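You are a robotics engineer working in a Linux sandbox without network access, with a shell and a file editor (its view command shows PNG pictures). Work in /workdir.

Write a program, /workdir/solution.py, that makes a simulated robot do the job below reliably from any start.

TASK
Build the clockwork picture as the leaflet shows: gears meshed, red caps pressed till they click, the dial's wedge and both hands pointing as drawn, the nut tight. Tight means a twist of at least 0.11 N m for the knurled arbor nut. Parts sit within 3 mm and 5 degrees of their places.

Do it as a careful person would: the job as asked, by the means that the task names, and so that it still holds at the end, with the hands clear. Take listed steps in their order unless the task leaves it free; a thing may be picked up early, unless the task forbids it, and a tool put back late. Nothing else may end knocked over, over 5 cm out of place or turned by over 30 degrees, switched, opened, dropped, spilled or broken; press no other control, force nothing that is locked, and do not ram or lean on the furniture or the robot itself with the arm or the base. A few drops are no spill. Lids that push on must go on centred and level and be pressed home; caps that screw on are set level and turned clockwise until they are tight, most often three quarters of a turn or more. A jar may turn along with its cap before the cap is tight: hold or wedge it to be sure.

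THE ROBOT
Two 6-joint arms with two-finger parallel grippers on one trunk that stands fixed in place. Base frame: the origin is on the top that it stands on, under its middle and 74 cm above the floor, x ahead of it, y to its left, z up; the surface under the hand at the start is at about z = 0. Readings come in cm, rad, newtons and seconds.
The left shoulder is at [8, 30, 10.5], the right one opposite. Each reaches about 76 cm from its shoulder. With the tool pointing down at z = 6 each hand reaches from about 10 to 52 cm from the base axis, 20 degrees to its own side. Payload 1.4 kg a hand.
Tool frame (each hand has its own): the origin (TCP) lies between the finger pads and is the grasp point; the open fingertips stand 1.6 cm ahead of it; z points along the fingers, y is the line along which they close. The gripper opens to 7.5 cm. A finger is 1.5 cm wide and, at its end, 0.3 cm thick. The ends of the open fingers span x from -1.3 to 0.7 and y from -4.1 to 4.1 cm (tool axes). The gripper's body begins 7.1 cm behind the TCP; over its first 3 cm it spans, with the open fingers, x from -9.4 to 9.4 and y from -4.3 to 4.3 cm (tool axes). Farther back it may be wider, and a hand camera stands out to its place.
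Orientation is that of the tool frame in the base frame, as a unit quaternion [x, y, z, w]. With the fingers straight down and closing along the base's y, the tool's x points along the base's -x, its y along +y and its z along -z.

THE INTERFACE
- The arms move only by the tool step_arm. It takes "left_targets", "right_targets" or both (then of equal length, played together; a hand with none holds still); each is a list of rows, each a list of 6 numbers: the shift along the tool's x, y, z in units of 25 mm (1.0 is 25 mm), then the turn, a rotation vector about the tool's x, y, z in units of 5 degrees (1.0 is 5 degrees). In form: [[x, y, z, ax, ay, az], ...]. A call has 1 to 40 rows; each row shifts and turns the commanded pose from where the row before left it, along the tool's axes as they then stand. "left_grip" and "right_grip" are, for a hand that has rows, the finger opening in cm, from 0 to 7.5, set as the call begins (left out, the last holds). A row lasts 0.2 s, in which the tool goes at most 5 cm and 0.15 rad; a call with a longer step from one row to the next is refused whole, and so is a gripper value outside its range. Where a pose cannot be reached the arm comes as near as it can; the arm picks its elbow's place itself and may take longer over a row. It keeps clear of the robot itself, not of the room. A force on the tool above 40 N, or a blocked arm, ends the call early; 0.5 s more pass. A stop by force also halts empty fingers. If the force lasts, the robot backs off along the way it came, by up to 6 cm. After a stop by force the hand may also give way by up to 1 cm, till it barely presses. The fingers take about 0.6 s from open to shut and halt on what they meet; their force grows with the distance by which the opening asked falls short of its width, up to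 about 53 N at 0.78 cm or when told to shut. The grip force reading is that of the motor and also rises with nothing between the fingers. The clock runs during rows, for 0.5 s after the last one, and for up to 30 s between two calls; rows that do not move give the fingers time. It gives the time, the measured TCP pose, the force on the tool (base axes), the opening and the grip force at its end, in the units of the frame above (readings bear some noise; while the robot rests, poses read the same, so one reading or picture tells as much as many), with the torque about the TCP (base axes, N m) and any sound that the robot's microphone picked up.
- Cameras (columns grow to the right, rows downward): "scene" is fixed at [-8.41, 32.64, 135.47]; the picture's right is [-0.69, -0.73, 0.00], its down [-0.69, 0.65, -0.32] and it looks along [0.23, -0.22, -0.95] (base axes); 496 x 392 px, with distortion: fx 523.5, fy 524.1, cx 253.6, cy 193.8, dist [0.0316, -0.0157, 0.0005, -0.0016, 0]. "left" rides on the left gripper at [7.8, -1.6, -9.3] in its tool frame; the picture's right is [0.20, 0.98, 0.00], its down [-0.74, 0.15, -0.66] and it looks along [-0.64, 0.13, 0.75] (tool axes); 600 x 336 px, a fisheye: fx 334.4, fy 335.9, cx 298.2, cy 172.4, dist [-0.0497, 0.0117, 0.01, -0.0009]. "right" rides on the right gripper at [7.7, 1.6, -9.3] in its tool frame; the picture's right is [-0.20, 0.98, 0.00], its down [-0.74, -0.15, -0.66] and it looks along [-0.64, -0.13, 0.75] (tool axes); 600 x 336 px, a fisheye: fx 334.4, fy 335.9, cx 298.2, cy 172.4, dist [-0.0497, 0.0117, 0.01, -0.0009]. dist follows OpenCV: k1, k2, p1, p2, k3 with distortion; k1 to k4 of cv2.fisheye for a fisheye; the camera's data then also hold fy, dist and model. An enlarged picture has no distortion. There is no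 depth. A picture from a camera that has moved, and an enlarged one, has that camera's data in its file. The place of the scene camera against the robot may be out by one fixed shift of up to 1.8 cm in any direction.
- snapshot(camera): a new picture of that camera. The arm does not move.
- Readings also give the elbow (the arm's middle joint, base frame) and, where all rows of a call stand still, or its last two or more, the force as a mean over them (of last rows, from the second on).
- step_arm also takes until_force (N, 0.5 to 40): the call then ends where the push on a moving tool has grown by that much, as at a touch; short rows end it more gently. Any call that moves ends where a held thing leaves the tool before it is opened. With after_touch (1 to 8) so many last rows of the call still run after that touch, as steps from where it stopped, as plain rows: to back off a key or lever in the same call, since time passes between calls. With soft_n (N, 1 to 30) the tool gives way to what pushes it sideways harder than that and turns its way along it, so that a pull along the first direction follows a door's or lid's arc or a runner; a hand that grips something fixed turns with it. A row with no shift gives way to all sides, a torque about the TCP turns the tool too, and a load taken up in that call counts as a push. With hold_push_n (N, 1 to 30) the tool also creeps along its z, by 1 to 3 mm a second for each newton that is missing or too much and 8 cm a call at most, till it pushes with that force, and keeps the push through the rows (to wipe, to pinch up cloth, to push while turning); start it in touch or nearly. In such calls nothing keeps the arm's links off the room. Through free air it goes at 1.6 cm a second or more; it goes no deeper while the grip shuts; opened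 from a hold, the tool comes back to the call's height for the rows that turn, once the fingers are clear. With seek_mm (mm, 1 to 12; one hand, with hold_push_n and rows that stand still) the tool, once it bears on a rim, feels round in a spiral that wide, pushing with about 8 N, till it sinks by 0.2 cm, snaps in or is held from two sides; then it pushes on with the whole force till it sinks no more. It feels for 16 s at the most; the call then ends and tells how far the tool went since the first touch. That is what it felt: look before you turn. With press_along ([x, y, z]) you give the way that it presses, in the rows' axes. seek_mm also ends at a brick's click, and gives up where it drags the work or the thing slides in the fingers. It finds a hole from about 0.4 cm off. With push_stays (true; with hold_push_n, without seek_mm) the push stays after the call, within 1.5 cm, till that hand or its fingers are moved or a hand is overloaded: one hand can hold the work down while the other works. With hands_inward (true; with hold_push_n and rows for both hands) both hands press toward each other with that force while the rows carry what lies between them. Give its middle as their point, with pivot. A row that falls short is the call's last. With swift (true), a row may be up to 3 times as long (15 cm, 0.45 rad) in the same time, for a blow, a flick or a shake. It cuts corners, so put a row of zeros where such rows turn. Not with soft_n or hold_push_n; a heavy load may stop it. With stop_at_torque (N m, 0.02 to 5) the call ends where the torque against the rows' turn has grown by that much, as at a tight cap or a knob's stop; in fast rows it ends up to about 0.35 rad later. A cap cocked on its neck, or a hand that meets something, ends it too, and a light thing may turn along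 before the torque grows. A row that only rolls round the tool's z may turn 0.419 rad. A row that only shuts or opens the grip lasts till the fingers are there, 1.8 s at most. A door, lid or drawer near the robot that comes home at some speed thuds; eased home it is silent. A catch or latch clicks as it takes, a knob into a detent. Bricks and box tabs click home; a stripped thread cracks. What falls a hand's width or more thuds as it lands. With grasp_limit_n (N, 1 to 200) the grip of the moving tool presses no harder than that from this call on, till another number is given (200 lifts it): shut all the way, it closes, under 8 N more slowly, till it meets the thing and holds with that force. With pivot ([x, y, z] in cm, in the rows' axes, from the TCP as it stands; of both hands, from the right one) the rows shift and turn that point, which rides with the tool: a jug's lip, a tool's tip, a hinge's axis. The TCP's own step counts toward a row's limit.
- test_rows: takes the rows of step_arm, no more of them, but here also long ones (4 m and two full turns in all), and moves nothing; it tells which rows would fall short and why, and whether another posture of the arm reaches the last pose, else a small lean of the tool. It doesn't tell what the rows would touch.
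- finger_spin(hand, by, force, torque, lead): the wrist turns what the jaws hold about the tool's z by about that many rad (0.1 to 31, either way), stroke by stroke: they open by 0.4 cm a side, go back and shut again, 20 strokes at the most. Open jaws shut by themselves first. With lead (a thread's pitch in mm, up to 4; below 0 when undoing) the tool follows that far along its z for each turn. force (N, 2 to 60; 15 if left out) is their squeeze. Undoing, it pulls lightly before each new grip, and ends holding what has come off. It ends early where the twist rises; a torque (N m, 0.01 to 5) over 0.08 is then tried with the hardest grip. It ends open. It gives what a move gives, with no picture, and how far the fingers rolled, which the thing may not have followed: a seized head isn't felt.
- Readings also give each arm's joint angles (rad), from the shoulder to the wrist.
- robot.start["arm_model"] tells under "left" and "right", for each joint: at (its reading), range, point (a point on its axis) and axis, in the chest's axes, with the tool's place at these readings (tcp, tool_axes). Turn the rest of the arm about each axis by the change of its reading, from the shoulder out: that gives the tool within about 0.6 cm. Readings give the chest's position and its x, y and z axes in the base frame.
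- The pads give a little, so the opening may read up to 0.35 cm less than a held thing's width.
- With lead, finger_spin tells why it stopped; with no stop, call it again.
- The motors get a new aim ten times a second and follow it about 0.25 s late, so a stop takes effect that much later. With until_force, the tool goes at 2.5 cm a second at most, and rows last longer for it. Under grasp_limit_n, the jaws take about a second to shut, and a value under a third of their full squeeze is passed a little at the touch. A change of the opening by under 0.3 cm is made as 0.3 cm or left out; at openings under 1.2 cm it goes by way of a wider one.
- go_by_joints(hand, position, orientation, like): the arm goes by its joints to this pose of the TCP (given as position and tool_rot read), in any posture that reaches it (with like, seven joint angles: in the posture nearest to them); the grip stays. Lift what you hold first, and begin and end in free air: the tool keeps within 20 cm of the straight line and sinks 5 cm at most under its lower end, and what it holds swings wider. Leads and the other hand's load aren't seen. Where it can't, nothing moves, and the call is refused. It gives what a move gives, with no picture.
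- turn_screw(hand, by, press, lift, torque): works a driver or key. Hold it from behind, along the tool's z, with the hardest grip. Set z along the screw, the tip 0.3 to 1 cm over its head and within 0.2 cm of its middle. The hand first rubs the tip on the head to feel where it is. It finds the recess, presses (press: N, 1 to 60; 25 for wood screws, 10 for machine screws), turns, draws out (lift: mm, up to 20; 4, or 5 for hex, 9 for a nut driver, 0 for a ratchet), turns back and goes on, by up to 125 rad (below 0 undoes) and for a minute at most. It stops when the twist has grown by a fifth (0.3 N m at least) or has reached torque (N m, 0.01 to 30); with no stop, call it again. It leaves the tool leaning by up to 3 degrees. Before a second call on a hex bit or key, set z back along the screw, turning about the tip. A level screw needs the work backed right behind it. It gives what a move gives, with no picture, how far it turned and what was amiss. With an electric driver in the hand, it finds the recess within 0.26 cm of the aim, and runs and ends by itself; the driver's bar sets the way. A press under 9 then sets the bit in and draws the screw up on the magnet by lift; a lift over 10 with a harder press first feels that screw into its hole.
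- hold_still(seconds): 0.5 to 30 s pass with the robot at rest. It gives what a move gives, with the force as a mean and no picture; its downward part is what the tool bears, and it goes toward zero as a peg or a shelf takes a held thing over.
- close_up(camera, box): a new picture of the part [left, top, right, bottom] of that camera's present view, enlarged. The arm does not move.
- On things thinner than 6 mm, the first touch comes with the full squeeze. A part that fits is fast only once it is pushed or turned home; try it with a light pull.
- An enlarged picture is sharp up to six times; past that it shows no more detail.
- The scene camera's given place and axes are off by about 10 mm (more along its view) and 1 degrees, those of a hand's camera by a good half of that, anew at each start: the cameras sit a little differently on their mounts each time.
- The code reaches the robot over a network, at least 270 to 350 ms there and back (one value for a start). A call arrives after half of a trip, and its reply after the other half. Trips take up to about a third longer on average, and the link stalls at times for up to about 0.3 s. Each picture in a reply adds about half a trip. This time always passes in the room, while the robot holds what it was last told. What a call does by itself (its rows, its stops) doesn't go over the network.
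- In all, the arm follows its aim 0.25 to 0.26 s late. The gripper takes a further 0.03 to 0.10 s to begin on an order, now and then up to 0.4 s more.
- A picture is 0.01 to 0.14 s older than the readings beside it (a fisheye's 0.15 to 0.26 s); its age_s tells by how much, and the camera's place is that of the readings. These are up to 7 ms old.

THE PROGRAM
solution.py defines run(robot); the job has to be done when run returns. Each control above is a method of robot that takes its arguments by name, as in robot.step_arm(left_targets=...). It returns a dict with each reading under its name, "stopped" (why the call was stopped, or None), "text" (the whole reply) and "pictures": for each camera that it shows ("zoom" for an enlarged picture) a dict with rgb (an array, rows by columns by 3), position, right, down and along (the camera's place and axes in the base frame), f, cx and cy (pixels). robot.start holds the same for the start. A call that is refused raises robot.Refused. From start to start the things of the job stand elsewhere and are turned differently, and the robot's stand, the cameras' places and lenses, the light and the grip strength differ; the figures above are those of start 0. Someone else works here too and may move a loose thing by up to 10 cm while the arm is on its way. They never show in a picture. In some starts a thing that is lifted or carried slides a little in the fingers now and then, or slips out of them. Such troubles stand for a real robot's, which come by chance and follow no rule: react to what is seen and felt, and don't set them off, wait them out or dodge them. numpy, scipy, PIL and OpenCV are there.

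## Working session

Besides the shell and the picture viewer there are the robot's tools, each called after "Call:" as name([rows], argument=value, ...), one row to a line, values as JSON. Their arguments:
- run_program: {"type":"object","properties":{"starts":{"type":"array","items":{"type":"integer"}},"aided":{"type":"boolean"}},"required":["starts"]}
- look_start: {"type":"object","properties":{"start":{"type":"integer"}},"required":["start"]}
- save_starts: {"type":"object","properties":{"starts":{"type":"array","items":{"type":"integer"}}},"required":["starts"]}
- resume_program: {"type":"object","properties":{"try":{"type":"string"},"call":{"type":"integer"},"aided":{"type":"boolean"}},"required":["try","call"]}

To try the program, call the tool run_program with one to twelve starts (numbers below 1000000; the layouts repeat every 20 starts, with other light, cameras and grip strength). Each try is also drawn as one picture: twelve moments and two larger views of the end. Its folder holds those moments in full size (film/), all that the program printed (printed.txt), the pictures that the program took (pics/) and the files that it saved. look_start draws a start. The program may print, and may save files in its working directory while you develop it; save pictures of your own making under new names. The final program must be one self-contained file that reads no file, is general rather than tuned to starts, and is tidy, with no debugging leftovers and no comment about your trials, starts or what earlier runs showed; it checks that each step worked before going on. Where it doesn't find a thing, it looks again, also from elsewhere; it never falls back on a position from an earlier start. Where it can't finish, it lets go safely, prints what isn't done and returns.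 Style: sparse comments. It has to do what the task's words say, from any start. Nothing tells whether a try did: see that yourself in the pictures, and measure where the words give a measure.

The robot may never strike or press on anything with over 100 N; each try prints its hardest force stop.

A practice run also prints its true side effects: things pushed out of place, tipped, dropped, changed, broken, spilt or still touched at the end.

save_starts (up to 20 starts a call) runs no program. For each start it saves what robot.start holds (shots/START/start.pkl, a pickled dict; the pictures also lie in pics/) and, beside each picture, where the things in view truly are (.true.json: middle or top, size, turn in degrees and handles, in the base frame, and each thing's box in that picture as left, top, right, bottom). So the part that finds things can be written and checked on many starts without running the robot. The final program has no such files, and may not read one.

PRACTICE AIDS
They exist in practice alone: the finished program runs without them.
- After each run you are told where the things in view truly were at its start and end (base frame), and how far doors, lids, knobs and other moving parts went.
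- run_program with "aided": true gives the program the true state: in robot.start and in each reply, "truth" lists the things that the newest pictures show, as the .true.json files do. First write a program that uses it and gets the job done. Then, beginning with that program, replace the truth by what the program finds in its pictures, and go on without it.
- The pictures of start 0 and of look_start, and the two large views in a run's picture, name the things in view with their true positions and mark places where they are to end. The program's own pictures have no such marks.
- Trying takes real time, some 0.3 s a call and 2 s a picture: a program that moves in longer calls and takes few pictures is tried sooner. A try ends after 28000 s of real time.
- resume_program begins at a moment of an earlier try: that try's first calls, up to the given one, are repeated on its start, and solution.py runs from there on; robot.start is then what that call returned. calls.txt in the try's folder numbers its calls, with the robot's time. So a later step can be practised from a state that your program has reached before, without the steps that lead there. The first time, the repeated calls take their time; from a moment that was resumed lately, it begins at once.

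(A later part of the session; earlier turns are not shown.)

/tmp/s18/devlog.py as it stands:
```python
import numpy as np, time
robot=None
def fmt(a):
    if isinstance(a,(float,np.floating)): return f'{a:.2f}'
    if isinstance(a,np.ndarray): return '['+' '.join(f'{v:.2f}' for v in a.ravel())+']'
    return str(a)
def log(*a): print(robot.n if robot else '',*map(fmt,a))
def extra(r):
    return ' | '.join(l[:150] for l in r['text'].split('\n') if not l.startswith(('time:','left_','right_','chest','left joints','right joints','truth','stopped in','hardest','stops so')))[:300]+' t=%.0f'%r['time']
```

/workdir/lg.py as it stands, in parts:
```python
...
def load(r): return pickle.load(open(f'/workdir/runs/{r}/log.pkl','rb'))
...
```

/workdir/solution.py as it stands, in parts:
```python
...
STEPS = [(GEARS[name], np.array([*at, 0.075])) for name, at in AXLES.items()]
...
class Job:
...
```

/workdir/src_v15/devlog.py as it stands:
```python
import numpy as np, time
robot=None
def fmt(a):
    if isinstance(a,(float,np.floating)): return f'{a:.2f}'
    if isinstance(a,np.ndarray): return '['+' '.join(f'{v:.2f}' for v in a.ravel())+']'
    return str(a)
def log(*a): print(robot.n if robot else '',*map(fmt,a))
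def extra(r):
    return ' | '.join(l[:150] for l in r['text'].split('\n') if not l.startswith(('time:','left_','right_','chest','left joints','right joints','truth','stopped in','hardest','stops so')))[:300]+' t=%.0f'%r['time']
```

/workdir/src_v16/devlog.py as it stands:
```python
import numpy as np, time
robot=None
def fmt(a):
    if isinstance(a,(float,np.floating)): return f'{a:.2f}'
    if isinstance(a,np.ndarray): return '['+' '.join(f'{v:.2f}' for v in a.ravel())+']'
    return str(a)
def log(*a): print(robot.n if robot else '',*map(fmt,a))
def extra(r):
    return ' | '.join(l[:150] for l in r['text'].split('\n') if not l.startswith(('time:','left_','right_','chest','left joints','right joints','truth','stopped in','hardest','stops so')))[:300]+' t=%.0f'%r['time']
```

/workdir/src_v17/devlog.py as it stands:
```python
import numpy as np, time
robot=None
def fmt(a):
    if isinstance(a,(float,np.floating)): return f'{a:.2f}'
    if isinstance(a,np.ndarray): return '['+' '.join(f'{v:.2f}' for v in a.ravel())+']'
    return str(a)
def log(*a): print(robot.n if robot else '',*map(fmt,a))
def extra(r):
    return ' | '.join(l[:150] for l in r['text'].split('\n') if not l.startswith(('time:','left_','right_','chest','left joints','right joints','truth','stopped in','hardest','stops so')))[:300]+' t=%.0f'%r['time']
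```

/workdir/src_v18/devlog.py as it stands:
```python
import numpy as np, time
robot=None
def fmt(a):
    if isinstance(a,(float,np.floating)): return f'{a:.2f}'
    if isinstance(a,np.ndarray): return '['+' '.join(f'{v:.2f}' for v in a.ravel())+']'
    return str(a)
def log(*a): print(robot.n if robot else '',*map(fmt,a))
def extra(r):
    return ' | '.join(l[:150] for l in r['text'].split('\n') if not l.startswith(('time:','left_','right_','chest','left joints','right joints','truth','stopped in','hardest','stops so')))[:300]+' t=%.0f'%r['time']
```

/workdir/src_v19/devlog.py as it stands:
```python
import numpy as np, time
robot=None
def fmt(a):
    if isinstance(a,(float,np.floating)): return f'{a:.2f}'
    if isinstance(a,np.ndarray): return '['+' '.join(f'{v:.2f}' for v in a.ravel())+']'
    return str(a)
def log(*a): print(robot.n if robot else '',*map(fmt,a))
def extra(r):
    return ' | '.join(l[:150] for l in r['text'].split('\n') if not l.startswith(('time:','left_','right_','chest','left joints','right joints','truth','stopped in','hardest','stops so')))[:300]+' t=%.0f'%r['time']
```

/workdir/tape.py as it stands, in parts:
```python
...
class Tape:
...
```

Call:
run_program(starts=[2038,2058,2078,2098,2118,2101,2105,2117], aided=true)

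```text
start 2038: the program ran to its end; ended at 387 s after 212 calls; force stops 0; side effects: none; picture: runs/034_start2038/film.png
truly, at the start (base frame, cm): painted slate with axles middle [30.8, 10.4, 2.6], turned -92.0 degrees; brass gear wheel middle [29.7, 49.8, 1.4], turned 91.0 degrees; silver gear wheel middle [24.3, 39.0, 1.4], turned -90.0 degrees; copper gear wheel middle [29.2, 31.6, 1.4], turned 119.0 degrees; black gear wheel middle [39.7, 44.0, 1.2], turned 143.0 degrees; blue gear wheel middle [17.0, 44.6, 0.8], turned 174.0 degrees; clock dial middle [38.5, -8.9, 1.1], turned 133.0 degrees; black hour hand middle [25.8, -6.4, 0.8], turned 87.0 degrees; blue minute hand middle [28.6, -11.1, 1.1], turned 118.0 degrees; red axle cap middle [36.9, -28.6, 1.3], turned 75.0 degrees; red axle cap middle [20.1, -25.0, 1.3], turned -168.0 degrees; red axle cap middle [19.2, -20.9, 0.9], turned 68.0 degrees; red axle cap middle [19.3, -16.2, 1.0], turned 58.0 degrees; red axle cap middle [18.7, -33.2, 0.7], turned 58.0 degrees; knurled arbor nut middle [20.6, -6.3, 0.9], turned -105.0 degrees; gear wheel board middle [29.5, 39.5, 0.3], turned -90.0 degrees
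truly, at the end (base frame, cm): painted slate with axles middle [30.8, 10.4, 2.6], turned -92.0 degrees; brass gear wheel middle [29.7, 49.8, 1.4], turned 91.0 degrees; silver gear wheel middle [24.3, 39.0, 1.4], turned -90.0 degrees; copper gear wheel middle [29.2, 31.6, 1.4], turned 119.0 degrees; black gear wheel middle [39.7, 44.0, 1.2], turned 143.0 degrees; blue gear wheel middle [17.0, 44.6, 0.8], turned 174.0 degrees; clock dial middle [38.5, -8.9, 1.1], turned 133.0 degrees; black hour hand middle [25.8, -6.4, 0.8], turned 87.0 degrees; blue minute hand middle [28.6, -11.1, 1.1], turned 117.0 degrees; red axle cap middle [31.0, 7.7, 4.0], turned 63.0 degrees; red axle cap middle [26.8, 15.3, 4.0], turned -138.0 degrees; red axle cap middle [29.6, 11.7, 4.0], turned 50.0 degrees; red axle cap middle [29.9, 19.4, 4.0], turned -180.0 degrees; red axle cap middle [28.4, 5.0, 4.0], turned -119.0 degrees; knurled arbor nut middle [20.6, -6.3, 0.9], turned -106.0 degrees; gear wheel board middle [29.5, 39.5, 0.3], turned -90.0 degrees

start 2058: the program ran to its end; ended at 384 s after 201 calls; force stops 0; side effects: none; picture: runs/034_start2058/film.png
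truly, at the start (base frame, cm): painted slate with axles middle [30.8, 10.4, 2.6], turned -92.0 degrees; brass gear wheel middle [29.7, 49.8, 1.4], turned 91.0 degrees; silver gear wheel middle [24.3, 39.0, 1.4], turned -90.0 degrees; copper gear wheel middle [29.2, 31.6, 1.4], turned 119.0 degrees; black gear wheel middle [39.7, 44.0, 1.2], turned 143.0 degrees; blue gear wheel middle [17.0, 44.6, 0.8], turned 174.0 degrees; clock dial middle [38.5, -8.9, 1.1], turned 133.0 degrees; black hour hand middle [25.8, -6.4, 0.8], turned 87.0 degrees; blue minute hand middle [28.6, -11.1, 1.1], turned 118.0 degrees; red axle cap middle [36.9, -28.6, 1.3], turned 75.0 degrees; red axle cap middle [20.1, -25.0, 1.3], turned -168.0 degrees; red axle cap middle [19.2, -20.9, 0.9], turned 68.0 degrees; red axle cap middle [19.3, -16.2, 1.0], turned 58.0 degrees; red axle cap middle [18.7, -33.2, 0.7], turned 58.0 degrees; knurled arbor nut middle [20.6, -6.3, 0.9], turned -105.0 degrees; gear wheel board middle [29.5, 39.5, 0.3], turned -90.0 degrees
truly, at the end (base frame, cm): painted slate with axles middle [30.8, 10.4, 2.6], turned -92.0 degrees; brass gear wheel middle [29.7, 49.8, 1.4], turned 91.0 degrees; silver gear wheel middle [24.3, 39.0, 1.4], turned -90.0 degrees; copper gear wheel middle [29.2, 31.6, 1.4], turned 119.0 degrees; black gear wheel middle [39.7, 44.0, 1.2], turned 143.0 degrees; blue gear wheel middle [17.0, 44.6, 0.8], turned 174.0 degrees; clock dial middle [38.5, -8.9, 1.1], turned 133.0 degrees; black hour hand middle [25.8, -6.4, 0.8], turned 87.0 degrees; blue minute hand middle [28.6, -11.1, 1.1], turned 117.0 degrees; red axle cap middle [31.0, 7.7, 4.0], turned -98.0 degrees; red axle cap middle [26.8, 15.3, 4.0], turned -148.0 degrees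; red axle cap middle [29.6, 11.7, 4.0], turned -102.0 degrees; red axle cap middle [29.9, 19.4, 4.0], turned 45.0 degrees; red axle cap middle [28.4, 5.0, 4.0], turned 109.0 degrees; knurled arbor nut middle [20.6, -6.3, 0.9], turned -105.0 degrees; gear wheel board middle [29.5, 39.5, 0.3], turned -90.0 degrees

start 2078: the program ran to its end; ended at 740 s after 446 calls; force stops 0; side effects: none; picture: runs/034_start2078/film.png
truly, at the start (base frame, cm): painted slate with axles middle [30.8, 10.4, 2.6], turned -92.0 degrees; brass gear wheel middle [29.7, 49.8, 1.4], turned 91.0 degrees; silver gear wheel middle [24.3, 39.0, 1.4], turned -90.0 degrees; copper gear wheel middle [29.2, 31.6, 1.4], turned 119.0 degrees; black gear wheel middle [39.7, 44.0, 1.2], turned 143.0 degrees; blue gear wheel middle [17.0, 44.6, 0.8], turned 174.0 degrees; clock dial middle [38.5, -8.9, 1.1], turned 133.0 degrees; black hour hand middle [25.8, -6.4, 0.8], turned 87.0 degrees; blue minute hand middle [28.6, -11.1, 1.1], turned 118.0 degrees; red axle cap middle [36.9, -28.6, 1.3], turned 75.0 degrees; red axle cap middle [19.2, -20.9, 0.9], turned 68.0 degrees; red axle cap middle [19.3, -16.2, 1.0], turned 58.0 degrees; red axle cap middle [18.7, -33.2, 0.7], turned 58.0 degrees; knurled arbor nut middle [20.6, -6.3, 0.9], turned -105.0 degrees; gear wheel board middle [29.5, 39.5, 0.3], turned -90.0 degrees; clock parts board middle [29.5, -19.5, 0.3], turned -90.0 degrees
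truly, at the end (base frame, cm): painted slate with axles middle [30.8, 10.4, 2.6], turned -92.0 degrees; brass gear wheel middle [29.7, 49.8, 1.4], turned 91.0 degrees; silver gear wheel middle [24.3, 39.0, 1.4], turned -90.0 degrees; copper gear wheel middle [29.2, 31.6, 1.4], turned 119.0 degrees; black gear wheel middle [39.7, 44.0, 1.2], turned 143.0 degrees; blue gear wheel middle [17.0, 44.6, 0.8], turned 174.0 degrees; clock dial middle [38.2, -8.6, 1.1], turned 133.0 degrees; black hour hand middle [25.7, -6.2, 0.8], turned 76.0 degrees; blue minute hand middle [28.3, -10.8, 1.1], turned 118.0 degrees; red axle cap middle [29.6, 11.7, 4.0], turned 138.0 degrees; red axle cap middle [31.0, 7.7, 4.0], turned -118.0 degrees; red axle cap middle [28.4, 5.0, 4.0], turned 164.0 degrees; red axle cap middle [29.9, 19.4, 4.0], turned 35.0 degrees; red axle cap middle [26.8, 15.3, 4.0], turned -34.0 degrees; knurled arbor nut middle [20.4, -6.1, 0.9], turned -116.0 degrees; gear wheel board middle [29.5, 39.5, 0.3], turned -90.0 degrees

start 2098: the program ran to its end; ended at 337 s after 197 calls; force stops 0; side effects: none; picture: runs/034_start2098/film.png
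truly, at the start (base frame, cm): painted slate with axles middle [30.8, 10.4, 2.6], turned -92.0 degrees; brass gear wheel middle [29.7, 49.8, 1.4], turned 91.0 degrees; silver gear wheel middle [24.3, 39.0, 1.4], turned -90.0 degrees; copper gear wheel middle [29.2, 31.6, 1.4], turned 119.0 degrees; black gear wheel middle [39.7, 44.0, 1.2], turned 143.0 degrees; blue gear wheel middle [17.0, 44.6, 0.8], turned 174.0 degrees; clock dial middle [38.5, -8.9, 1.1], turned 133.0 degrees; black hour hand middle [25.8, -6.4, 0.8], turned 87.0 degrees; blue minute hand middle [28.6, -11.1, 1.1], turned 118.0 degrees; red axle cap middle [36.9, -28.6, 1.3], turned 75.0 degrees; red axle cap middle [19.2, -20.9, 0.9], turned 68.0 degrees; red axle cap middle [19.3, -16.2, 1.0], turned 58.0 degrees; knurled arbor nut middle [20.6, -6.3, 0.9], turned -105.0 degrees; gear wheel board middle [29.5, 39.5, 0.3], turned -90.0 degrees; clock parts board middle [29.5, -19.5, 0.3], turned -90.0 degrees; red ribbon reel middle [57.5, -35.0, 1.2], turned -90.0 degrees
truly, at the end (base frame, cm): painted slate with axles middle [21.8, 10.1, 2.6], turned -83.0 degrees; brass gear wheel middle [29.7, 49.8, 1.4], turned 91.0 degrees; silver gear wheel middle [24.3, 39.0, 1.4], turned -90.0 degrees; copper gear wheel middle [29.2, 31.6, 1.4], turned 119.0 degrees; black gear wheel middle [39.7, 44.0, 1.2], turned 143.0 degrees; blue gear wheel middle [17.0, 44.6, 0.8], turned 174.0 degrees; clock dial middle [38.5, -8.9, 1.1], turned 133.0 degrees; black hour hand middle [25.8, -6.4, 0.8], turned 87.0 degrees; blue minute hand middle [28.6, -11.1, 1.1], turned 118.0 degrees; red axle cap middle [22.3, 7.5, 4.0], turned -140.0 degrees; red axle cap middle [17.1, 14.3, 4.0], turned -112.0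 degrees; red axle cap middle [20.4, 11.2, 4.0], turned 87.0 degrees; red axle cap middle [19.5, 18.9, 4.0], turned -174.0 degrees; red axle cap middle [20.1, 4.4, 4.0], turned 157.0 degrees; knurled arbor nut middle [20.6, -6.3, 0.9], turned -105.0 degrees; gear wheel board middle [29.5, 39.5, 0.3], turned -90.0 degrees

start 2118: the program ran to its end; ended at 595 s after 358 calls; force stops 0; side effects: none; picture: runs/034_start2118/film.png
truly, at the start (base frame, cm): painted slate with axles middle [30.8, 10.4, 2.6], turned -92.0 degrees; brass gear wheel middle [29.7, 49.8, 1.4], turned 91.0 degrees; silver gear wheel middle [24.3, 39.0, 1.4], turned -90.0 degrees; copper gear wheel middle [29.2, 31.6, 1.4], turned 119.0 degrees; black gear wheel middle [39.7, 44.0, 1.2], turned 143.0 degrees; blue gear wheel middle [17.0, 44.6, 0.8], turned 174.0 degrees; clock dial middle [38.5, -8.9, 1.1], turned 133.0 degrees; black hour hand middle [25.8, -6.4, 0.8], turned 87.0 degrees; blue minute hand middle [28.6, -11.1, 1.1], turned 118.0 degrees; red axle cap middle [36.9, -28.6, 1.3], turned 75.0 degrees; red axle cap middle [19.2, -20.9, 0.9], turned 68.0 degrees; red axle cap middle [19.3, -16.2, 1.0], turned 58.0 degrees; red axle cap middle [18.7, -33.2, 0.7], turned 58.0 degrees; knurled arbor nut middle [20.6, -6.3, 0.9], turned -105.0 degrees; gear wheel board middle [29.5, 39.5, 0.3], turned -90.0 degrees; clock parts board middle [29.5, -19.5, 0.3], turned -90.0 degrees
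truly, at the end (base frame, cm): painted slate with axles middle [30.9, 10.4, 2.6], turned -92.0 degrees; brass gear wheel middle [29.7, 49.8, 1.4], turned 91.0 degrees; silver gear wheel middle [24.3, 39.0, 1.4], turned -90.0 degrees; copper gear wheel middle [29.2, 31.6, 1.4], turned 119.0 degrees; black gear wheel middle [39.7, 44.0, 1.2], turned 143.0 degrees; blue gear wheel middle [17.0, 44.6, 0.8], turned 174.0 degrees; clock dial middle [38.4, -9.0, 1.1], turned 133.0 degrees; black hour hand middle [25.8, -6.5, 0.8], turned 86.0 degrees; blue minute hand middle [28.5, -11.2, 1.1], turned 117.0 degrees; red axle cap middle [29.7, 11.7, 4.0], turned -113.0 degrees; red axle cap middle [26.9, 15.3, 4.0], turned -134.0 degrees; red axle cap middle [28.4, 5.0, 4.0], turned 62.0 degrees; red axle cap middle [29.9, 19.4, 4.0], turned 50.0 degrees; red axle cap middle [31.0, 7.7, 4.0], turned -74.0 degrees; knurled arbor nut middle [20.6, -6.3, 0.9], turned -106.0 degrees; gear wheel board middle [29.5, 39.5, 0.3], turned -90.0 degrees

start 2101: the program ran to its end; ended at 326 s after 183 calls; force stops 0; side effects: none; picture: runs/034_start2101/film.png
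truly, at the start (base frame, cm): painted slate with axles middle [26.1, 14.4, 2.6], turned 170.0 degrees; brass gear wheel middle [38.0, 48.3, 1.4], turned -104.0 degrees; silver gear wheel middle [25.6, 41.7, 1.4], turned 5.0 degrees; copper gear wheel middle [25.1, 30.4, 1.4], turned -105.0 degrees; black gear wheel middle [39.5, 35.3, 1.3], turned -111.0 degrees; blue gear wheel middle [16.6, 48.2, 0.8], turned -116.0 degrees; clock dial middle [34.0, -6.7, 1.0], turned 98.0 degrees; black hour hand middle [33.4, -26.2, 1.1], turned -91.0 degrees; blue minute hand middle [28.0, -19.0, 1.1], turned 64.0 degrees; red axle cap middle [27.8, -8.6, 1.3], turned -136.0 degrees; red axle cap middle [18.7, -23.1, 0.7], turned 84.0 degrees; red axle cap middle [20.4, -7.3, 1.3], turned 90.0 degrees; red axle cap middle [29.0, -27.9, 1.3], turned -68.0 degrees; red axle cap middle [18.7, -30.7, 0.7], turned 150.0 degrees; knurled arbor nut middle [38.3, -22.8, 1.2], turned 88.0 degrees; gear wheel board middle [29.5, 39.5, 0.3], turned -90.0 degrees
truly, at the end (base frame, cm): painted slate with axles middle [23.4, 7.7, 2.6], turned 170.0 degrees; brass gear wheel middle [38.0, 48.3, 1.4], turned -104.0 degrees; silver gear wheel middle [25.6, 41.7, 1.4], turned 5.0 degrees; copper gear wheel middle [25.1, 30.4, 1.4], turned -105.0 degrees; black gear wheel middle [39.5, 35.3, 1.3], turned -111.0 degrees; blue gear wheel middle [16.6, 48.2, 0.8], turned -116.0 degrees; clock dial middle [34.0, -6.7, 1.0], turned 98.0 degrees; black hour hand middle [33.4, -26.2, 1.1], turned -91.0 degrees; blue minute hand middle [28.0, -19.0, 1.1], turned 64.0 degrees; red axle cap middle [32.4, 7.3, 4.0], turned -162.0 degrees; red axle cap middle [24.9, 8.7, 4.0], turned -77.0 degrees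; red axle cap middle [28.8, 10.9, 4.0], turned 86.0 degrees; red axle cap middle [20.7, 7.9, 4.0], turned 18.0 degrees; red axle cap middle [18.4, 10.9, 4.0], turned 84.0 degrees; knurled arbor nut middle [38.3, -22.8, 1.2], turned 89.0 degrees; gear wheel board middle [29.5, 39.5, 0.3], turned -90.0 degrees

start 2105: the program ran to its end; ended at 347 s after 195 calls; force stops 0; side effects: none; picture: runs/034_start2105/film.png
truly, at the start (base frame, cm): painted slate with axles middle [26.6, 0.8, 2.6], turned -173.0 degrees; brass gear wheel middle [45.5, 41.6, 1.2], turned -142.0 degrees; silver gear wheel middle [21.4, 38.2, 0.8], turned 74.0 degrees; copper gear wheel middle [31.4, 21.6, 1.3], turned 15.0 degrees; black gear wheel middle [36.1, 47.7, 1.2], turned -34.0 degrees; blue gear wheel middle [29.5, 34.0, 1.4], turned -178.0 degrees; clock dial middle [35.9, -16.1, 1.1], turned 59.0 degrees; black hour hand middle [28.7, -28.6, 1.1], turned 165.0 degrees; blue minute hand middle [39.7, -24.3, 1.1], turned 49.0 degrees; red axle cap middle [24.3, -16.1, 1.0], turned -141.0 degrees; red axle cap middle [44.8, -24.3, 0.7], turned -106.0 degrees; red axle cap middle [40.2, -35.3, 1.3], turned 55.0 degrees; red axle cap middle [45.2, -14.4, 0.7], turned -97.0 degrees; red axle cap middle [36.7, -40.8, 0.8], turned -13.0 degrees; knurled arbor nut middle [33.0, -32.9, 1.2], turned -144.0 degrees; clock parts board middle [34.5, -24.5, 0.3], turned -90.0 degrees
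truly, at the end (base frame, cm): painted slate with axles middle [26.6, 0.8, 2.6], turned -173.0 degrees; brass gear wheel middle [45.5, 41.6, 1.2], turned -142.0 degrees; silver gear wheel middle [21.4, 38.2, 0.8], turned 74.0 degrees; copper gear wheel middle [31.4, 21.6, 1.3], turned 15.0 degrees; black gear wheel middle [36.1, 47.7, 1.2], turned -34.0 degrees; blue gear wheel middle [29.5, 34.0, 1.4], turned -178.0 degrees; clock dial middle [35.9, -16.1, 1.1], turned 59.0 degrees; black hour hand middle [28.7, -28.6, 1.1], turned 165.0 degrees; blue minute hand middle [39.7, -24.3, 1.1], turned 49.0 degrees; red axle cap middle [30.8, 5.5, 4.0], turned -40.0 degrees; red axle cap middle [27.8, 2.1, 4.0], turned -143.0 degrees; red axle cap middle [24.0, 0.2, 4.0], turned -168.0 degrees; red axle cap middle [35.4, 3.1, 4.0], turned -67.0 degrees; red axle cap middle [20.9, 2.4, 4.0], turned -22.0 degrees; knurled arbor nut middle [33.0, -32.9, 1.2], turned -144.0 degrees; gear wheel board middle [34.5, 34.5, 0.3], turned -90.0 degrees

start 2117: the program ran to its end; ended at 374 s after 213 calls; force stops 0; side effects: none; picture: runs/034_start2117/film.png
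truly, at the start (base frame, cm): painted slate with axles middle [31.3, 9.5, 2.6], turned -87.0 degrees; brass gear wheel middle [39.4, 49.5, 1.4], turned -151.0 degrees; silver gear wheel middle [8.3, 47.5, 0.8], turned 18.0 degrees; copper gear wheel middle [37.5, 29.7, 1.4], turned 103.0 degrees; black gear wheel middle [20.9, 28.6, 1.4], turned -171.0 degrees; blue gear wheel middle [25.4, 44.1, 1.4], turned 55.0 degrees; clock dial middle [33.9, -11.3, 1.1], turned -17.0 degrees; black hour hand middle [20.0, -23.7, 1.1], turned 176.0 degrees; blue minute hand middle [18.9, -10.2, 0.8], turned 115.0 degrees; red axle cap middle [25.9, -25.5, 1.3], turned 37.0 degrees; red axle cap middle [30.9, -21.7, 1.3], turned 87.0 degrees; red axle cap middle [20.8, -31.1, 1.3], turned -152.0 degrees; red axle cap middle [36.7, -28.4, 1.3], turned -134.0 degrees; red axle cap middle [39.3, -17.5, 1.0], turned -85.0 degrees; knurled arbor nut middle [34.8, -33.3, 1.2], turned -150.0 degrees; gear wheel board middle [30.1, 39.6, 0.3], turned -91.0 degrees
truly, at the end (base frame, cm): painted slate with axles middle [31.3, 9.5, 2.6], turned -87.0 degrees; brass gear wheel middle [39.4, 49.5, 1.4], turned -151.0 degrees; copper gear wheel middle [37.5, 29.7, 1.4], turned 103.0 degrees; black gear wheel middle [20.9, 28.6, 1.4], turned -171.0 degrees; blue gear wheel middle [25.4, 44.1, 1.4], turned 55.0 degrees; clock dial middle [33.8, -11.3, 1.1], turned -17.0 degrees; black hour hand middle [20.0, -23.7, 1.1], turned 176.0 degrees; blue minute hand middle [18.9, -10.2, 0.8], turned 115.0 degrees; red axle cap middle [30.1, 10.8, 4.0], turned -128.0 degrees; red axle cap middle [29.7, 18.5, 4.0], turned -166.0 degrees; red axle cap middle [29.3, 4.0, 4.0], turned -24.0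 degrees; red axle cap middle [31.7, 6.9, 4.0], turned 71.0 degrees; red axle cap middle [27.0, 14.1, 4.0], turned 13.0 degrees; knurled arbor nut middle [34.8, -33.3, 1.2], turned -150.0 degrees; gear wheel board middle [30.1, 39.6, 0.3], turned -91.0 degrees; napkin middle [25.0, -45.3, 2.0], its own corners [[24.1, -36.5, 0.1], [22.7, -43.5, 0.6], [24.0, -55.7, 0.1], [33.1, -39.4, 0.1]], 24% lying open
```

```bash
cd /workdir && cp sol_v19.py solution.py; for f in runs/034*/log.txt; do echo "== $f"; grep -E "SETBACK|PULLED|SNAP|FAILED|Not done|built" $f | cut -c1-150; done
```

```text
== runs/034_start2038/log.txt
96 SNAP snap
133 SNAP snap
142 SETBACK the fingers do not get round the cap 
166 SNAP snap
186 SNAP snap
206 SNAP snap
The clockwork picture is built.
== runs/034_start2058/log.txt
75 SNAP snap
118 SNAP snap
146 SNAP snap
173 SNAP snap
195 SNAP snap
The clockwork picture is built.
== runs/034_start2078/log.txt
73 SNAP snap
104 SETBACK the cap left the fingers 
111 SETBACK the fingers do not get round the cap 
120 SETBACK the cap left the fingers 
129 SETBACK the cap left the fingers 
139 SETBACK the fingers do not get round the cap 
165 SNAP snap
245 SNAP snap
389 SNAP snap
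441 SNAP snap
The clockwork picture is built.
== runs/034_start2098/log.txt
92 SNAP snap
116 SNAP snap
145 SNAP snap
168 SNAP snap
191 SNAP snap
The clockwork picture is built.
== runs/034_start2101/log.txt
78 SNAP snap
84 PULLED snap
104 SNAP snap
132 SNAP snap
156 SNAP snap
177 SNAP snap
The clockwork picture is built.
== runs/034_start2105/log.txt
83 SNAP snap
89 PULLED snap
109 SNAP snap
130 SNAP snap
153 SNAP snap
189 SNAP snap
The clockwork picture is built.
== runs/034_start2117/log.txt
95 SNAP snap
101 PULLED snap
141 SNAP snap
162 SNAP snap
183 SNAP snap
207 SNAP snap
The clockwork picture is built.
== runs/034_start2118/log.txt
76 SNAP snap
82 PULLED snap
113 SETBACK the cap left the fingers 
120 SETBACK the fingers do not get round the cap 
154 SNAP snap
175 SNAP snap
202 SNAP snap
352 SNAP snap
The clockwork picture is built.
```

```bash
cd /workdir && awk '$1>=77 && $1<=86' runs/034_start2101/log.txt | cut -c1-170; echo; awk '$1>=96 && $1<=141' runs/034_start2078/log.txt | grep -v "learn\|surprise\|sight\|free\|unmoved" | cut -c1-190
```

```text
77 free 0.88 [0.19 0.00 1.83] [0.44 0.25]
77 load cap 0.88 58.06 [0.19 0.00 1.83] d [0.01 -0.00 -0.02] [0.00 -0.00 -0.00] axis [-0.03 0.00]
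77 off [0.03 0.00 0.29] [-0.11 -0.43 0.15]
77 PECK cap 0 [0.03 0.00 0.29] 
78    step left 6 [32.03 7.87 5.01] F [2.02 -1.67 13.99] 1.46  heard: snap t=142
78 SNAP snap
79    step left 2 [32.03 7.86 5.04] F [0.80 0.70 12.10] 1.46   t=143
80    step left 2 [32.02 7.84 5.08] F [-1.60 1.20 5.30] 1.46   t=144
81    step left 2 [32.03 7.84 5.13] F [-2.00 1.70 0.00] 1.46   t=146
82    step left 2 [32.05 7.85 5.15] F [-0.80 0.60 0.70] 1.46   t=147
83    step left 2 [32.07 7.86 5.20] F [-2.90 2.60 -6.30] 1.46   t=148
84    step left 2 [32.03 7.85 5.29] F [-3.80 3.00 -10.20] 1.46   t=150
84 PULLED snap
85    step left 4 [32.17 7.73 5.50] F [-0.78 0.95 -2.25] 2.57   t=151
86    step left 5 [32.16 7.75 7.89] F [-0.60 0.10 -1.00] 2.57   t=153
86 ===== cap
86 choose cap [(63, 'l', False), (3, 'l', True), (62, 'r', False), (43, 'r', True)]

96    step left 19 [15.05 2.13 6.33] F [0.60 -0.20 0.20] 2.63   t=175
97 look cap 0.81 104.93 [15.49 1.55 0.82] [0.51 -0.63 -0.14] 0.00
97 choose cap [(72, 'l', False), (0, 'l', True), (80, 'r', False), (102, 'r', True)]
98    step left 4 [15.28 1.55 3.68] F [0.40 0.20 0.00] 2.63   t=177
99 look cap 0.80 103.70 [15.52 1.58 0.87] [0.03 0.03 0.05] 0.00
100    step left 6 [15.34 1.62 1.94] F [-1.00 -0.10 4.80] 2.63   t=180
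100 grasp miss [0.11 -0.15 0.09] 0.32
101    step left 4 [15.21 1.64 1.94] F [-0.46 -0.01 4.89] 1.44   t=182
102    step left 4 [15.34 1.60 3.50] F [0.70 -2.10 0.20] 1.44   t=183
103 load cap 0.84 50.95 [-0.12 0.02 1.79] d [-0.02 0.02 0.03] [-0.00 -0.00 0.00] axis [-0.29 -0.00]
104    step left 11 [20.79 5.66 8.69] F [0.50 -1.80 0.70] 0.00 stopped in row 5 (left hand): the held thing left the tool  t=186
104 SETBACK the cap left the fingers 
104 choose cap [(1079, 'l', False), (128, 'r', False), (177, 'r', True)]
105    step left 16 [26.09 36.26 12.94] F [1.18 0.46 0.45] 0.00   t=190
106    step right 12 [20.21 -21.02 5.46] F [-0.70 -0.70 0.40] 2.84   t=193
107 look cap 0.85 108.34 [18.12 -21.45 0.81] [-0.18 -0.27 0.08] 25.43
107 choose cap [(1085, 'l', False), (131, 'r', False), (170, 'r', True)]
108    step right 4 [19.45 -21.10 3.30] F [0.70 -0.80 1.30] 2.84   t=196
109 look cap 0.88 112.01 [18.06 -21.37 0.79] [-0.06 0.09 -0.02] 25.81
110    step right 7 [18.60 -21.20 2.12] F [-1.30 -0.90 -0.80] 2.84 stopped in row 7 (right hand): touch  t=199
111    step right 2 [18.75 -21.10 2.17] F [-0.50 -0.80 -0.30] 2.84   t=200
111 grasp miss [0.02 0.12 -0.46] 0.38
111 SETBACK the fingers do not get round the cap 
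111 choose cap [(1097, 'l', False), (172, 'r', False), (198, 'r', True)]
112    step right 22 [18.05 -21.79 6.28] F [-0.60 0.70 -0.40] 2.84   t=205
113 look cap 0.93 109.26 [18.46 -21.32 0.77] [0.40 0.05 -0.02] 25.65
113 choose cap [(1105, 'l', False), (160, 'r', False), (189, 'r', True)]
114    step right 4 [17.93 -21.86 3.84] F [-0.20 -0.50 0.70] 2.84   t=208
115 look cap 0.90 107.89 [18.46 -21.27 0.76] [-0.00 0.05 -0.01] 25.94
116    step right 7 [18.11 -21.32 2.23] F [0.70 -0.30 1.70] 2.84   t=211
116 grasp miss [0.14 0.11 -0.02] 0.38
117    step right 4 [18.11 -21.33 2.23] F [0.23 -0.17 0.19] 1.48   t=212
118    step right 4 [17.86 -21.64 3.69] F [0.20 0.60 -0.90] 1.48   t=214
119 load cap 0.83 58.11 [-0.41 -0.00 2.10] d [0.04 -0.00 -0.04] [-0.00 -0.00 -0.00] axis [19.91 -0.00]
119 halfway 20.34 1631 1.89 [33.43 1.31 2.11 1.04 -0.31 0.18]
120    step right 38 [16.19 0.55 8.86] F [-0.90 -1.30 -0.60] 0.00 stopped in row 34 (right hand): the held thing left the tool  t=222
120 SETBACK the cap left the fingers 
120 choose cap [(85, 'r', False), (96, 'r', True)]
121    step right 27 [36.22 -29.63 6.10] F [-0.60 0.00 0.70] 2.81   t=228
122 look cap 0.79 101.80 [36.01 -29.45 0.87] [0.01 -0.01 0.03] 0.00
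122 choose cap [(84, 'r', False), (95, 'r', True)]
123    step right 4 [35.93 -29.38 3.79] F [-0.70 -0.60 0.10] 2.81   t=231
124 look cap 0.78 101.57 [36.07 -29.31 0.90] [0.06 0.14 0.03] 0.00
125    step right 6 [36.10 -29.18 2.00] F [0.90 -0.60 2.10] 2.81   t=234
125 grasp miss [-0.03 0.13 0.06] 0.36
126    step right 4 [36.05 -29.36 2.01] F [2.10 -0.28 3.81] 1.44   t=235
127    step right 4 [36.00 -29.39 3.65] F [0.20 0.20 -1.70] 1.44   t=237
128 load cap 0.89 55.29 [0.05 -0.01 1.72] d [0.01 -0.01 -0.07] [0.00 0.00 -0.00] axis [-0.30 0.00]
128 halfway 0.30 1631 2.07 [33.30 1.30 1.72 -0.00 0.00 -0.01]
129    step right 19 [35.39 -22.14 8.64] F [0.80 0.80 -0.70] 0.00 stopped in row 5 (right hand): the held thing left the tool  t=239
129 SETBACK the cap left the fingers 
129 choose cap [(147, 'r', False), (174, 'r', True)]
130    step right 13 [20.14 -34.35 4.93] F [1.20 0.20 1.20] 2.81   t=243
131 look cap 0.95 95.43 [17.21 -33.78 0.63] [-0.29 0.07 0.49] 9.37
131 choose cap [(149, 'r', False), (148, 'r', True)]
132    step right 22 [18.64 -32.87 5.50] F [-0.20 -0.90 0.00] 2.81   t=249
133 look cap 0.90 107.07 [17.44 -33.82 0.54] [0.24 -0.04 -0.09] 0.00
133 choose cap [(173, 'r', False), (192, 'r', True)]
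134    step right 22 [19.96 -34.15 5.49] F [-0.30 -0.20 1.50] 2.81   t=255
135 look cap 0.96 96.36 [17.19 -33.81 0.56] [-0.25 0.01 0.02] 9.75
135 choose cap [(167, 'r', False), (201, 'r', True)]
136    step right 5 [18.97 -33.92 3.03] F [1.00 0.80 1.00] 2.81   t=258
137 look cap 0.86 86.01 [17.11 -33.93 0.38] [-0.08 -0.12 -0.18] 10.69
138    step right 7 [18.25 -34.13 2.01] F [-0.40 1.10 0.00] 2.81 stopped in row 6 (right hand): touch  t=261
139    step right 2 [18.37 -34.15 2.07] F [-0.50 0.20 0.80] 2.81   t=262
139 grasp miss [-0.11 -0.07 -0.68] 0.44
139 SETBACK the fingers do not get round the cap 
139 choose cap [(148, 'r', False), (145, 'r', True)]
140    step right 22 [18.08 -34.30 5.67] F [-0.70 0.20 1.40] 2.81   t=267
141 look cap 0.79 101.43 [17.30 -33.92 0.42] [0.19 0.00 0.04] 0.00
141 choose cap [(188, 'r', False), (185, 'r', True)]
```

```bash
cd /workdir && awk '$1>=104 && $1<=122' runs/034_start2118/log.txt | grep -v "learn\|surprise\|sight\|free\|unmoved" | cut -c1-190; echo ...; awk '$1>=203 && $1<=335' runs/034_start2118/log.txt | grep -v "learn\|surprise\|sight\|free\|unmoved" | awk '!/scan cap/ || $7>0.45' | cut -c1-160
```

```text
104    step right 24 [26.16 -36.21 13.03] F [1.29 -0.04 0.69] 2.63   t=191
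105    step left 19 [14.99 2.15 6.18] F [1.20 -0.60 0.20] 2.63   t=196
106 look cap 0.78 101.91 [15.51 1.50 0.88] [0.37 -0.55 -0.06] 0.00
106 choose cap [(72, 'l', False), (0, 'l', True), (80, 'r', False), (101, 'r', True)]
107    step left 4 [15.48 1.44 3.70] F [-0.50 0.80 0.20] 2.63   t=199
108 look cap 0.81 104.83 [15.55 1.51 0.88] [0.04 0.01 -0.00] 0.00
109    step left 6 [15.55 1.60 1.99] F [-0.40 -1.50 -0.20] 2.63   t=201
109 grasp miss [0.08 0.02 0.04] 0.26
110    step left 4 [15.47 1.56 1.95] F [-0.68 1.06 0.65] 1.43   t=203
111    step left 4 [15.56 1.52 3.52] F [-0.60 -0.70 -1.00] 1.43   t=205
112 load cap 0.83 50.70 [-0.08 0.01 1.75] d [0.02 0.01 -0.06] [0.00 -0.00 0.00] axis [0.23 0.00]
113    step left 11 [17.95 3.06 8.71] F [1.00 -2.30 1.40] 0.00 stopped in row 4 (left hand): the held thing left the tool  t=207
113 SETBACK the cap left the fingers 
113 choose cap [(1079, 'l', False), (129, 'r', False), (176, 'r', True)]
114    step left 18 [26.09 36.36 12.95] F [-0.25 0.22 -0.05] 0.00   t=212
115    step right 12 [20.22 -20.70 5.40] F [-0.60 0.30 0.30] 2.63   t=215
116 look cap 0.79 101.33 [18.02 -21.48 0.76] [-0.25 -0.28 0.03] 27.37
116 choose cap [(1086, 'l', False), (133, 'r', False), (182, 'r', True)]
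117    step right 4 [19.09 -21.11 3.31] F [1.00 0.10 0.40] 2.63   t=218
118 look cap 0.83 105.18 [18.02 -21.39 0.80] [-0.00 0.10 0.04] 26.75
119    step right 7 [18.55 -21.29 2.25] F [-0.90 -1.00 -0.10] 2.63 stopped in row 7 (right hand): touch  t=220
120    step right 2 [18.73 -21.19 2.31] F [-0.20 0.00 -0.20] 2.63   t=222
120 grasp miss [0.02 -0.01 -0.61] 0.19
120 SETBACK the fingers do not get round the cap 
120 choose cap [(1098, 'l', False), (173, 'r', False), (203, 'r', True)]
121    step right 21 [17.88 -21.66 6.25] F [-0.40 0.60 0.70] 2.63   t=227
122 look cap 0.90 107.63 [18.35 -21.33 0.74] [0.34 0.06 -0.06] 29.28
122 choose cap [(1108, 'l', False), (177, 'r', False), (206, 'r', True)]
...
203    step right 4 [30.30 7.42 4.16] F [-0.75 -0.32 2.74] 2.58   t=378
204    step right 5 [30.35 7.49 6.33] F [-0.30 -1.00 0.30] 2.58   t=379
204 ===== cap
205    step right 39 [25.05 -9.53 13.98] F [1.30 0.93 0.60] 0.00   t=388
208 scan cap [47.22 -10.86 1.20] 0.57 67.35 [49.96 -10.19 -0.55] 139.65
211 scan cap [48.22 -6.36 1.20] 0.54 63.75 [48.87 -6.17 -1.32] 40.38
212 scan cap [48.97 -0.98 1.20] 0.65 76.88 [48.62 -0.69 -1.01] 40.08
213    step right 5 [30.20 -16.00 14.01] F [-0.45 -0.36 -0.30] 0.00   t=396
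221    step right 5 [33.22 -23.71 13.97] F [0.69 -0.20 0.10] 0.00   t=403
228    step right 5 [33.82 -31.89 13.95] F [1.03 -0.64 0.76] 0.00   t=410
234    step right 5 [32.21 -40.10 14.00] F [-0.32 -0.56 0.14] 0.00   t=415
240    step right 3 [31.17 -42.26 14.03] F [-0.04 -0.01 -0.14] 0.00   t=420
245    step right 18 [25.99 -36.19 13.00] F [0.93 -1.03 0.92] 0.00   t=428
246    step left 13 [25.06 9.44 14.08] F [-0.92 0.37 -0.66] 0.00   t=431
249 scan cap [47.67 9.33 1.20] 0.53 61.78 [48.35 9.56 -1.04] 40.00
252 scan cap [48.54 4.58 1.20] 0.63 74.11 [48.78 3.65 -0.54] 39.68
253 scan cap [47.67 14.70 1.20] 0.55 63.87 [48.08 15.26 -1.25] 40.05
254    step left 5 [30.17 16.07 13.91] F [1.32 -0.39 0.55] 0.00   t=439
262    step left 5 [33.29 23.72 14.08] F [0.12 0.11 0.03] 0.00   t=446
264 scan cap [52.95 25.61 1.20] 0.47 56.91 [51.58 25.43 1.62] 33.55
268    step left 5 [33.84 31.98 13.92] F [-0.28 0.67 0.06] 0.00   t=452
272    step left 5 [32.17 40.03 13.95] F [-0.98 -0.17 -0.42] 0.00   t=456
277 scan cap [30.90 58.63 1.20] 0.46 55.47 [31.19 59.13 1.13] 38.33
278    step left 5 [28.05 47.25 14.04] F [-0.53 0.17 0.23] 0.00   t=462
282    step left 5 [22.08 52.87 13.96] F [-0.46 -0.63 -0.22] 0.00   t=466
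287    step left 5 [14.65 56.76 14.00] F [-0.57 -0.59 -0.19] 0.00   t=471
293    step left 26 [25.99 36.08 13.11] F [0.61 0.00 0.20] 0.00   t=481
294    step right 15 [17.95 -9.18 13.89] F [-1.24 -0.79 -1.04] 0.00   t=485
296 scan cap [17.63 4.49 1.20] 0.74 97.31 [18.13 5.36 0.51] 88.28
301 choose cap [(149, 'l', False), (149, 'r', False)]
302    step right 8 [17.61 3.81 5.75] F [0.10 0.10 0.00] 2.80   t=493
303 look cap 0.71 86.39 [17.55 5.16 0.70] [-0.09 0.29 0.17] 88.24
303 choose cap [(157, 'l', False), (149, 'r', False)]
304    step right 4 [17.56 4.89 3.36] F [-0.40 -1.20 0.80] 2.80   t=496
305 look cap 0.65 80.79 [17.32 5.18 0.89] [-0.23 0.03 0.19] 87.32
306    step right 6 [17.30 5.00 2.00] F [1.20 1.70 2.80] 2.80   t=498
306 grasp miss [0.10 0.01 -0.04] 0.27
307    step right 4 [17.27 4.96 1.98] F [0.40 0.46 0.92] 1.46   t=500
308    step right 4 [17.26 4.82 3.46] F [-0.70 0.50 -0.60] 1.46   t=502
309 load cap 0.82 50.59 [-0.81 -0.01 1.19] d [-0.13 -0.01 -0.06] [0.00 -0.00 0.00] axis [56.40 0.00]
309 halfway 79.84 2537 82.05 [22.34 0.34 1.83 -0.73 -0.12 -0.13]
310    step right 17 [27.11 -22.48 8.78] F [1.24 0.28 0.71] 1.43   t=508
312 load cap 0.82 48.64 [-0.83 -0.00 1.15] d [-0.02 0.01 -0.04] [0.00 -0.00 0.00] axis [56.40 0.00]
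312 halfway 79.84 2551 80.93 [22.33 0.34 1.79 -0.73 -0.12 -0.13]
313    step right 5 [26.93 -22.74 3.16] F [-0.40 0.20 0.50] 1.43   t=511
314    step right 12 [26.94 -22.73 2.12] F [-0.20 0.00 4.70] 1.43 stopped in row 9 (right hand): touch  t=514
315    step right 4 [27.05 -22.69 2.12] F [-0.50 0.27 0.79] 2.63   t=516
316    step right 5 [27.07 -22.74 4.43] F [0.70 0.10 -0.70] 2.63   t=517
316 choose cap [(1130, 'l', False), (137, 'r', False)]
317    step right 10 [24.75 -21.81 5.82] F [0.20 -0.20 1.10] 2.63   t=520
318 look cap 0.76 97.74 [27.44 -22.94 1.16] [0.21 -0.09 0.03] 86.42
318 choose cap [(1138, 'l', False), (129, 'r', False)]
319    step right 4 [25.94 -22.29 3.61] F [-1.00 0.70 0.10] 2.63   t=524
320 look cap 0.88 111.80 [27.47 -22.93 1.21] [0.04 0.01 0.05] 87.29
321    step right 7 [26.89 -22.76 2.20] F [0.90 0.70 1.00] 2.63   t=526
321 grasp miss [-0.05 -0.09 0.07] 0.31
322    step right 4 [26.97 -22.70 2.21] F [-0.89 -0.40 0.19] 1.43   t=528
323    step right 4 [25.90 -22.17 3.59] F [0.10 -2.00 -0.90] 1.43   t=530
324 load cap 0.91 67.24 [-0.39 0.00 1.50] d [0.01 0.00 -0.11] [0.00 0.00 0.00] axis [43.75 0.00]
324 halfway 49.78 2551 5.68 [23.44 0.29 1.66 -0.86 0.46 0.40]
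325    step right 17 [28.60 -23.43 8.59] F [-1.32 0.24 0.23] 1.43   t=536
327 load cap 0.87 63.48 [-0.40 -0.00 1.51] d [-0.00 -0.00 0.01] [0.00 0.00 0.00] axis [43.75 0.00]
327 halfway 49.77 2546 5.64 [23.45 0.29 1.67 -0.86 0.46 0.40]
328    step right 5 [28.29 -23.22 3.26] F [-0.20 -0.20 0.40] 1.43   t=539
329    step right 12 [27.91 -22.93 2.33] F [-1.20 0.80 -0.50] 1.43 stopped in row 11 (right hand): touch  t=542
330    step right 4 [27.94 -22.94 2.26] F [0.39 -0.14 0.35] 2.63   t=544
331    step right 5 [27.97 -22.91 4.50] F [1.60 -0.40 -1.20] 2.63   t=546
331 choose cap [(183, 'l', False), (84, 'r', False), (2, 'r', True)]
332    step right 21 [27.31 -22.46 6.92] F [0.10 0.30 0.60] 2.63   t=551
333 look cap 0.78 101.86 [28.11 -22.80 0.92] [0.83 -0.29 -0.66] 0.00
333 choose cap [(208, 'l', False), (84, 'r', False), (2, 'r', True)]
334    step right 4 [28.06 -22.89 3.74] F [-0.70 0.60 1.00] 2.63   t=554
335 look cap 0.73 94.78 [28.14 -22.88 0.91] [0.03 -0.08 -0.01] 0.00
```

```bash
cd /workdir && cat > stub_pop.py <<'EOF'
import sys,os; sys.path[:0]=['/workdir','/workdir/src']
from tape import Tape
import devlog, job
def run(robot):
    sys.stdout=open('log.txt','w',buffering=1)
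    import shutil; shutil.copytree('/workdir/src','src',dirs_exist_ok=True,ignore=shutil.ignore_patterns('__pycache__'))
    devlog.robot=robot=Tape(robot)
    job.STEPS=[job.STEPS[0],job.STEPS[5]]
    state={'stage':0}
    let_go,push=job.Job.let_go,job.Job.push
    def ps(self,arm,slate,force,**o):
        if state['stage']==0 and arm.load.kind is job.CAP and force==15:
            state['stage']=1; arm.heard+='snap'; return
        push(self,arm,slate,force,**o)
    def lg(self,arm):
        part=let_go(self,arm)
        if state['stage']==1: state['stage']=2; arm.heard+='pop'
        return part
    job.Job.let_go,job.Job.push=lg,ps
    job.run(robot)
EOF
cp stub_pop.py solution.py
```

```text
(no output)
```

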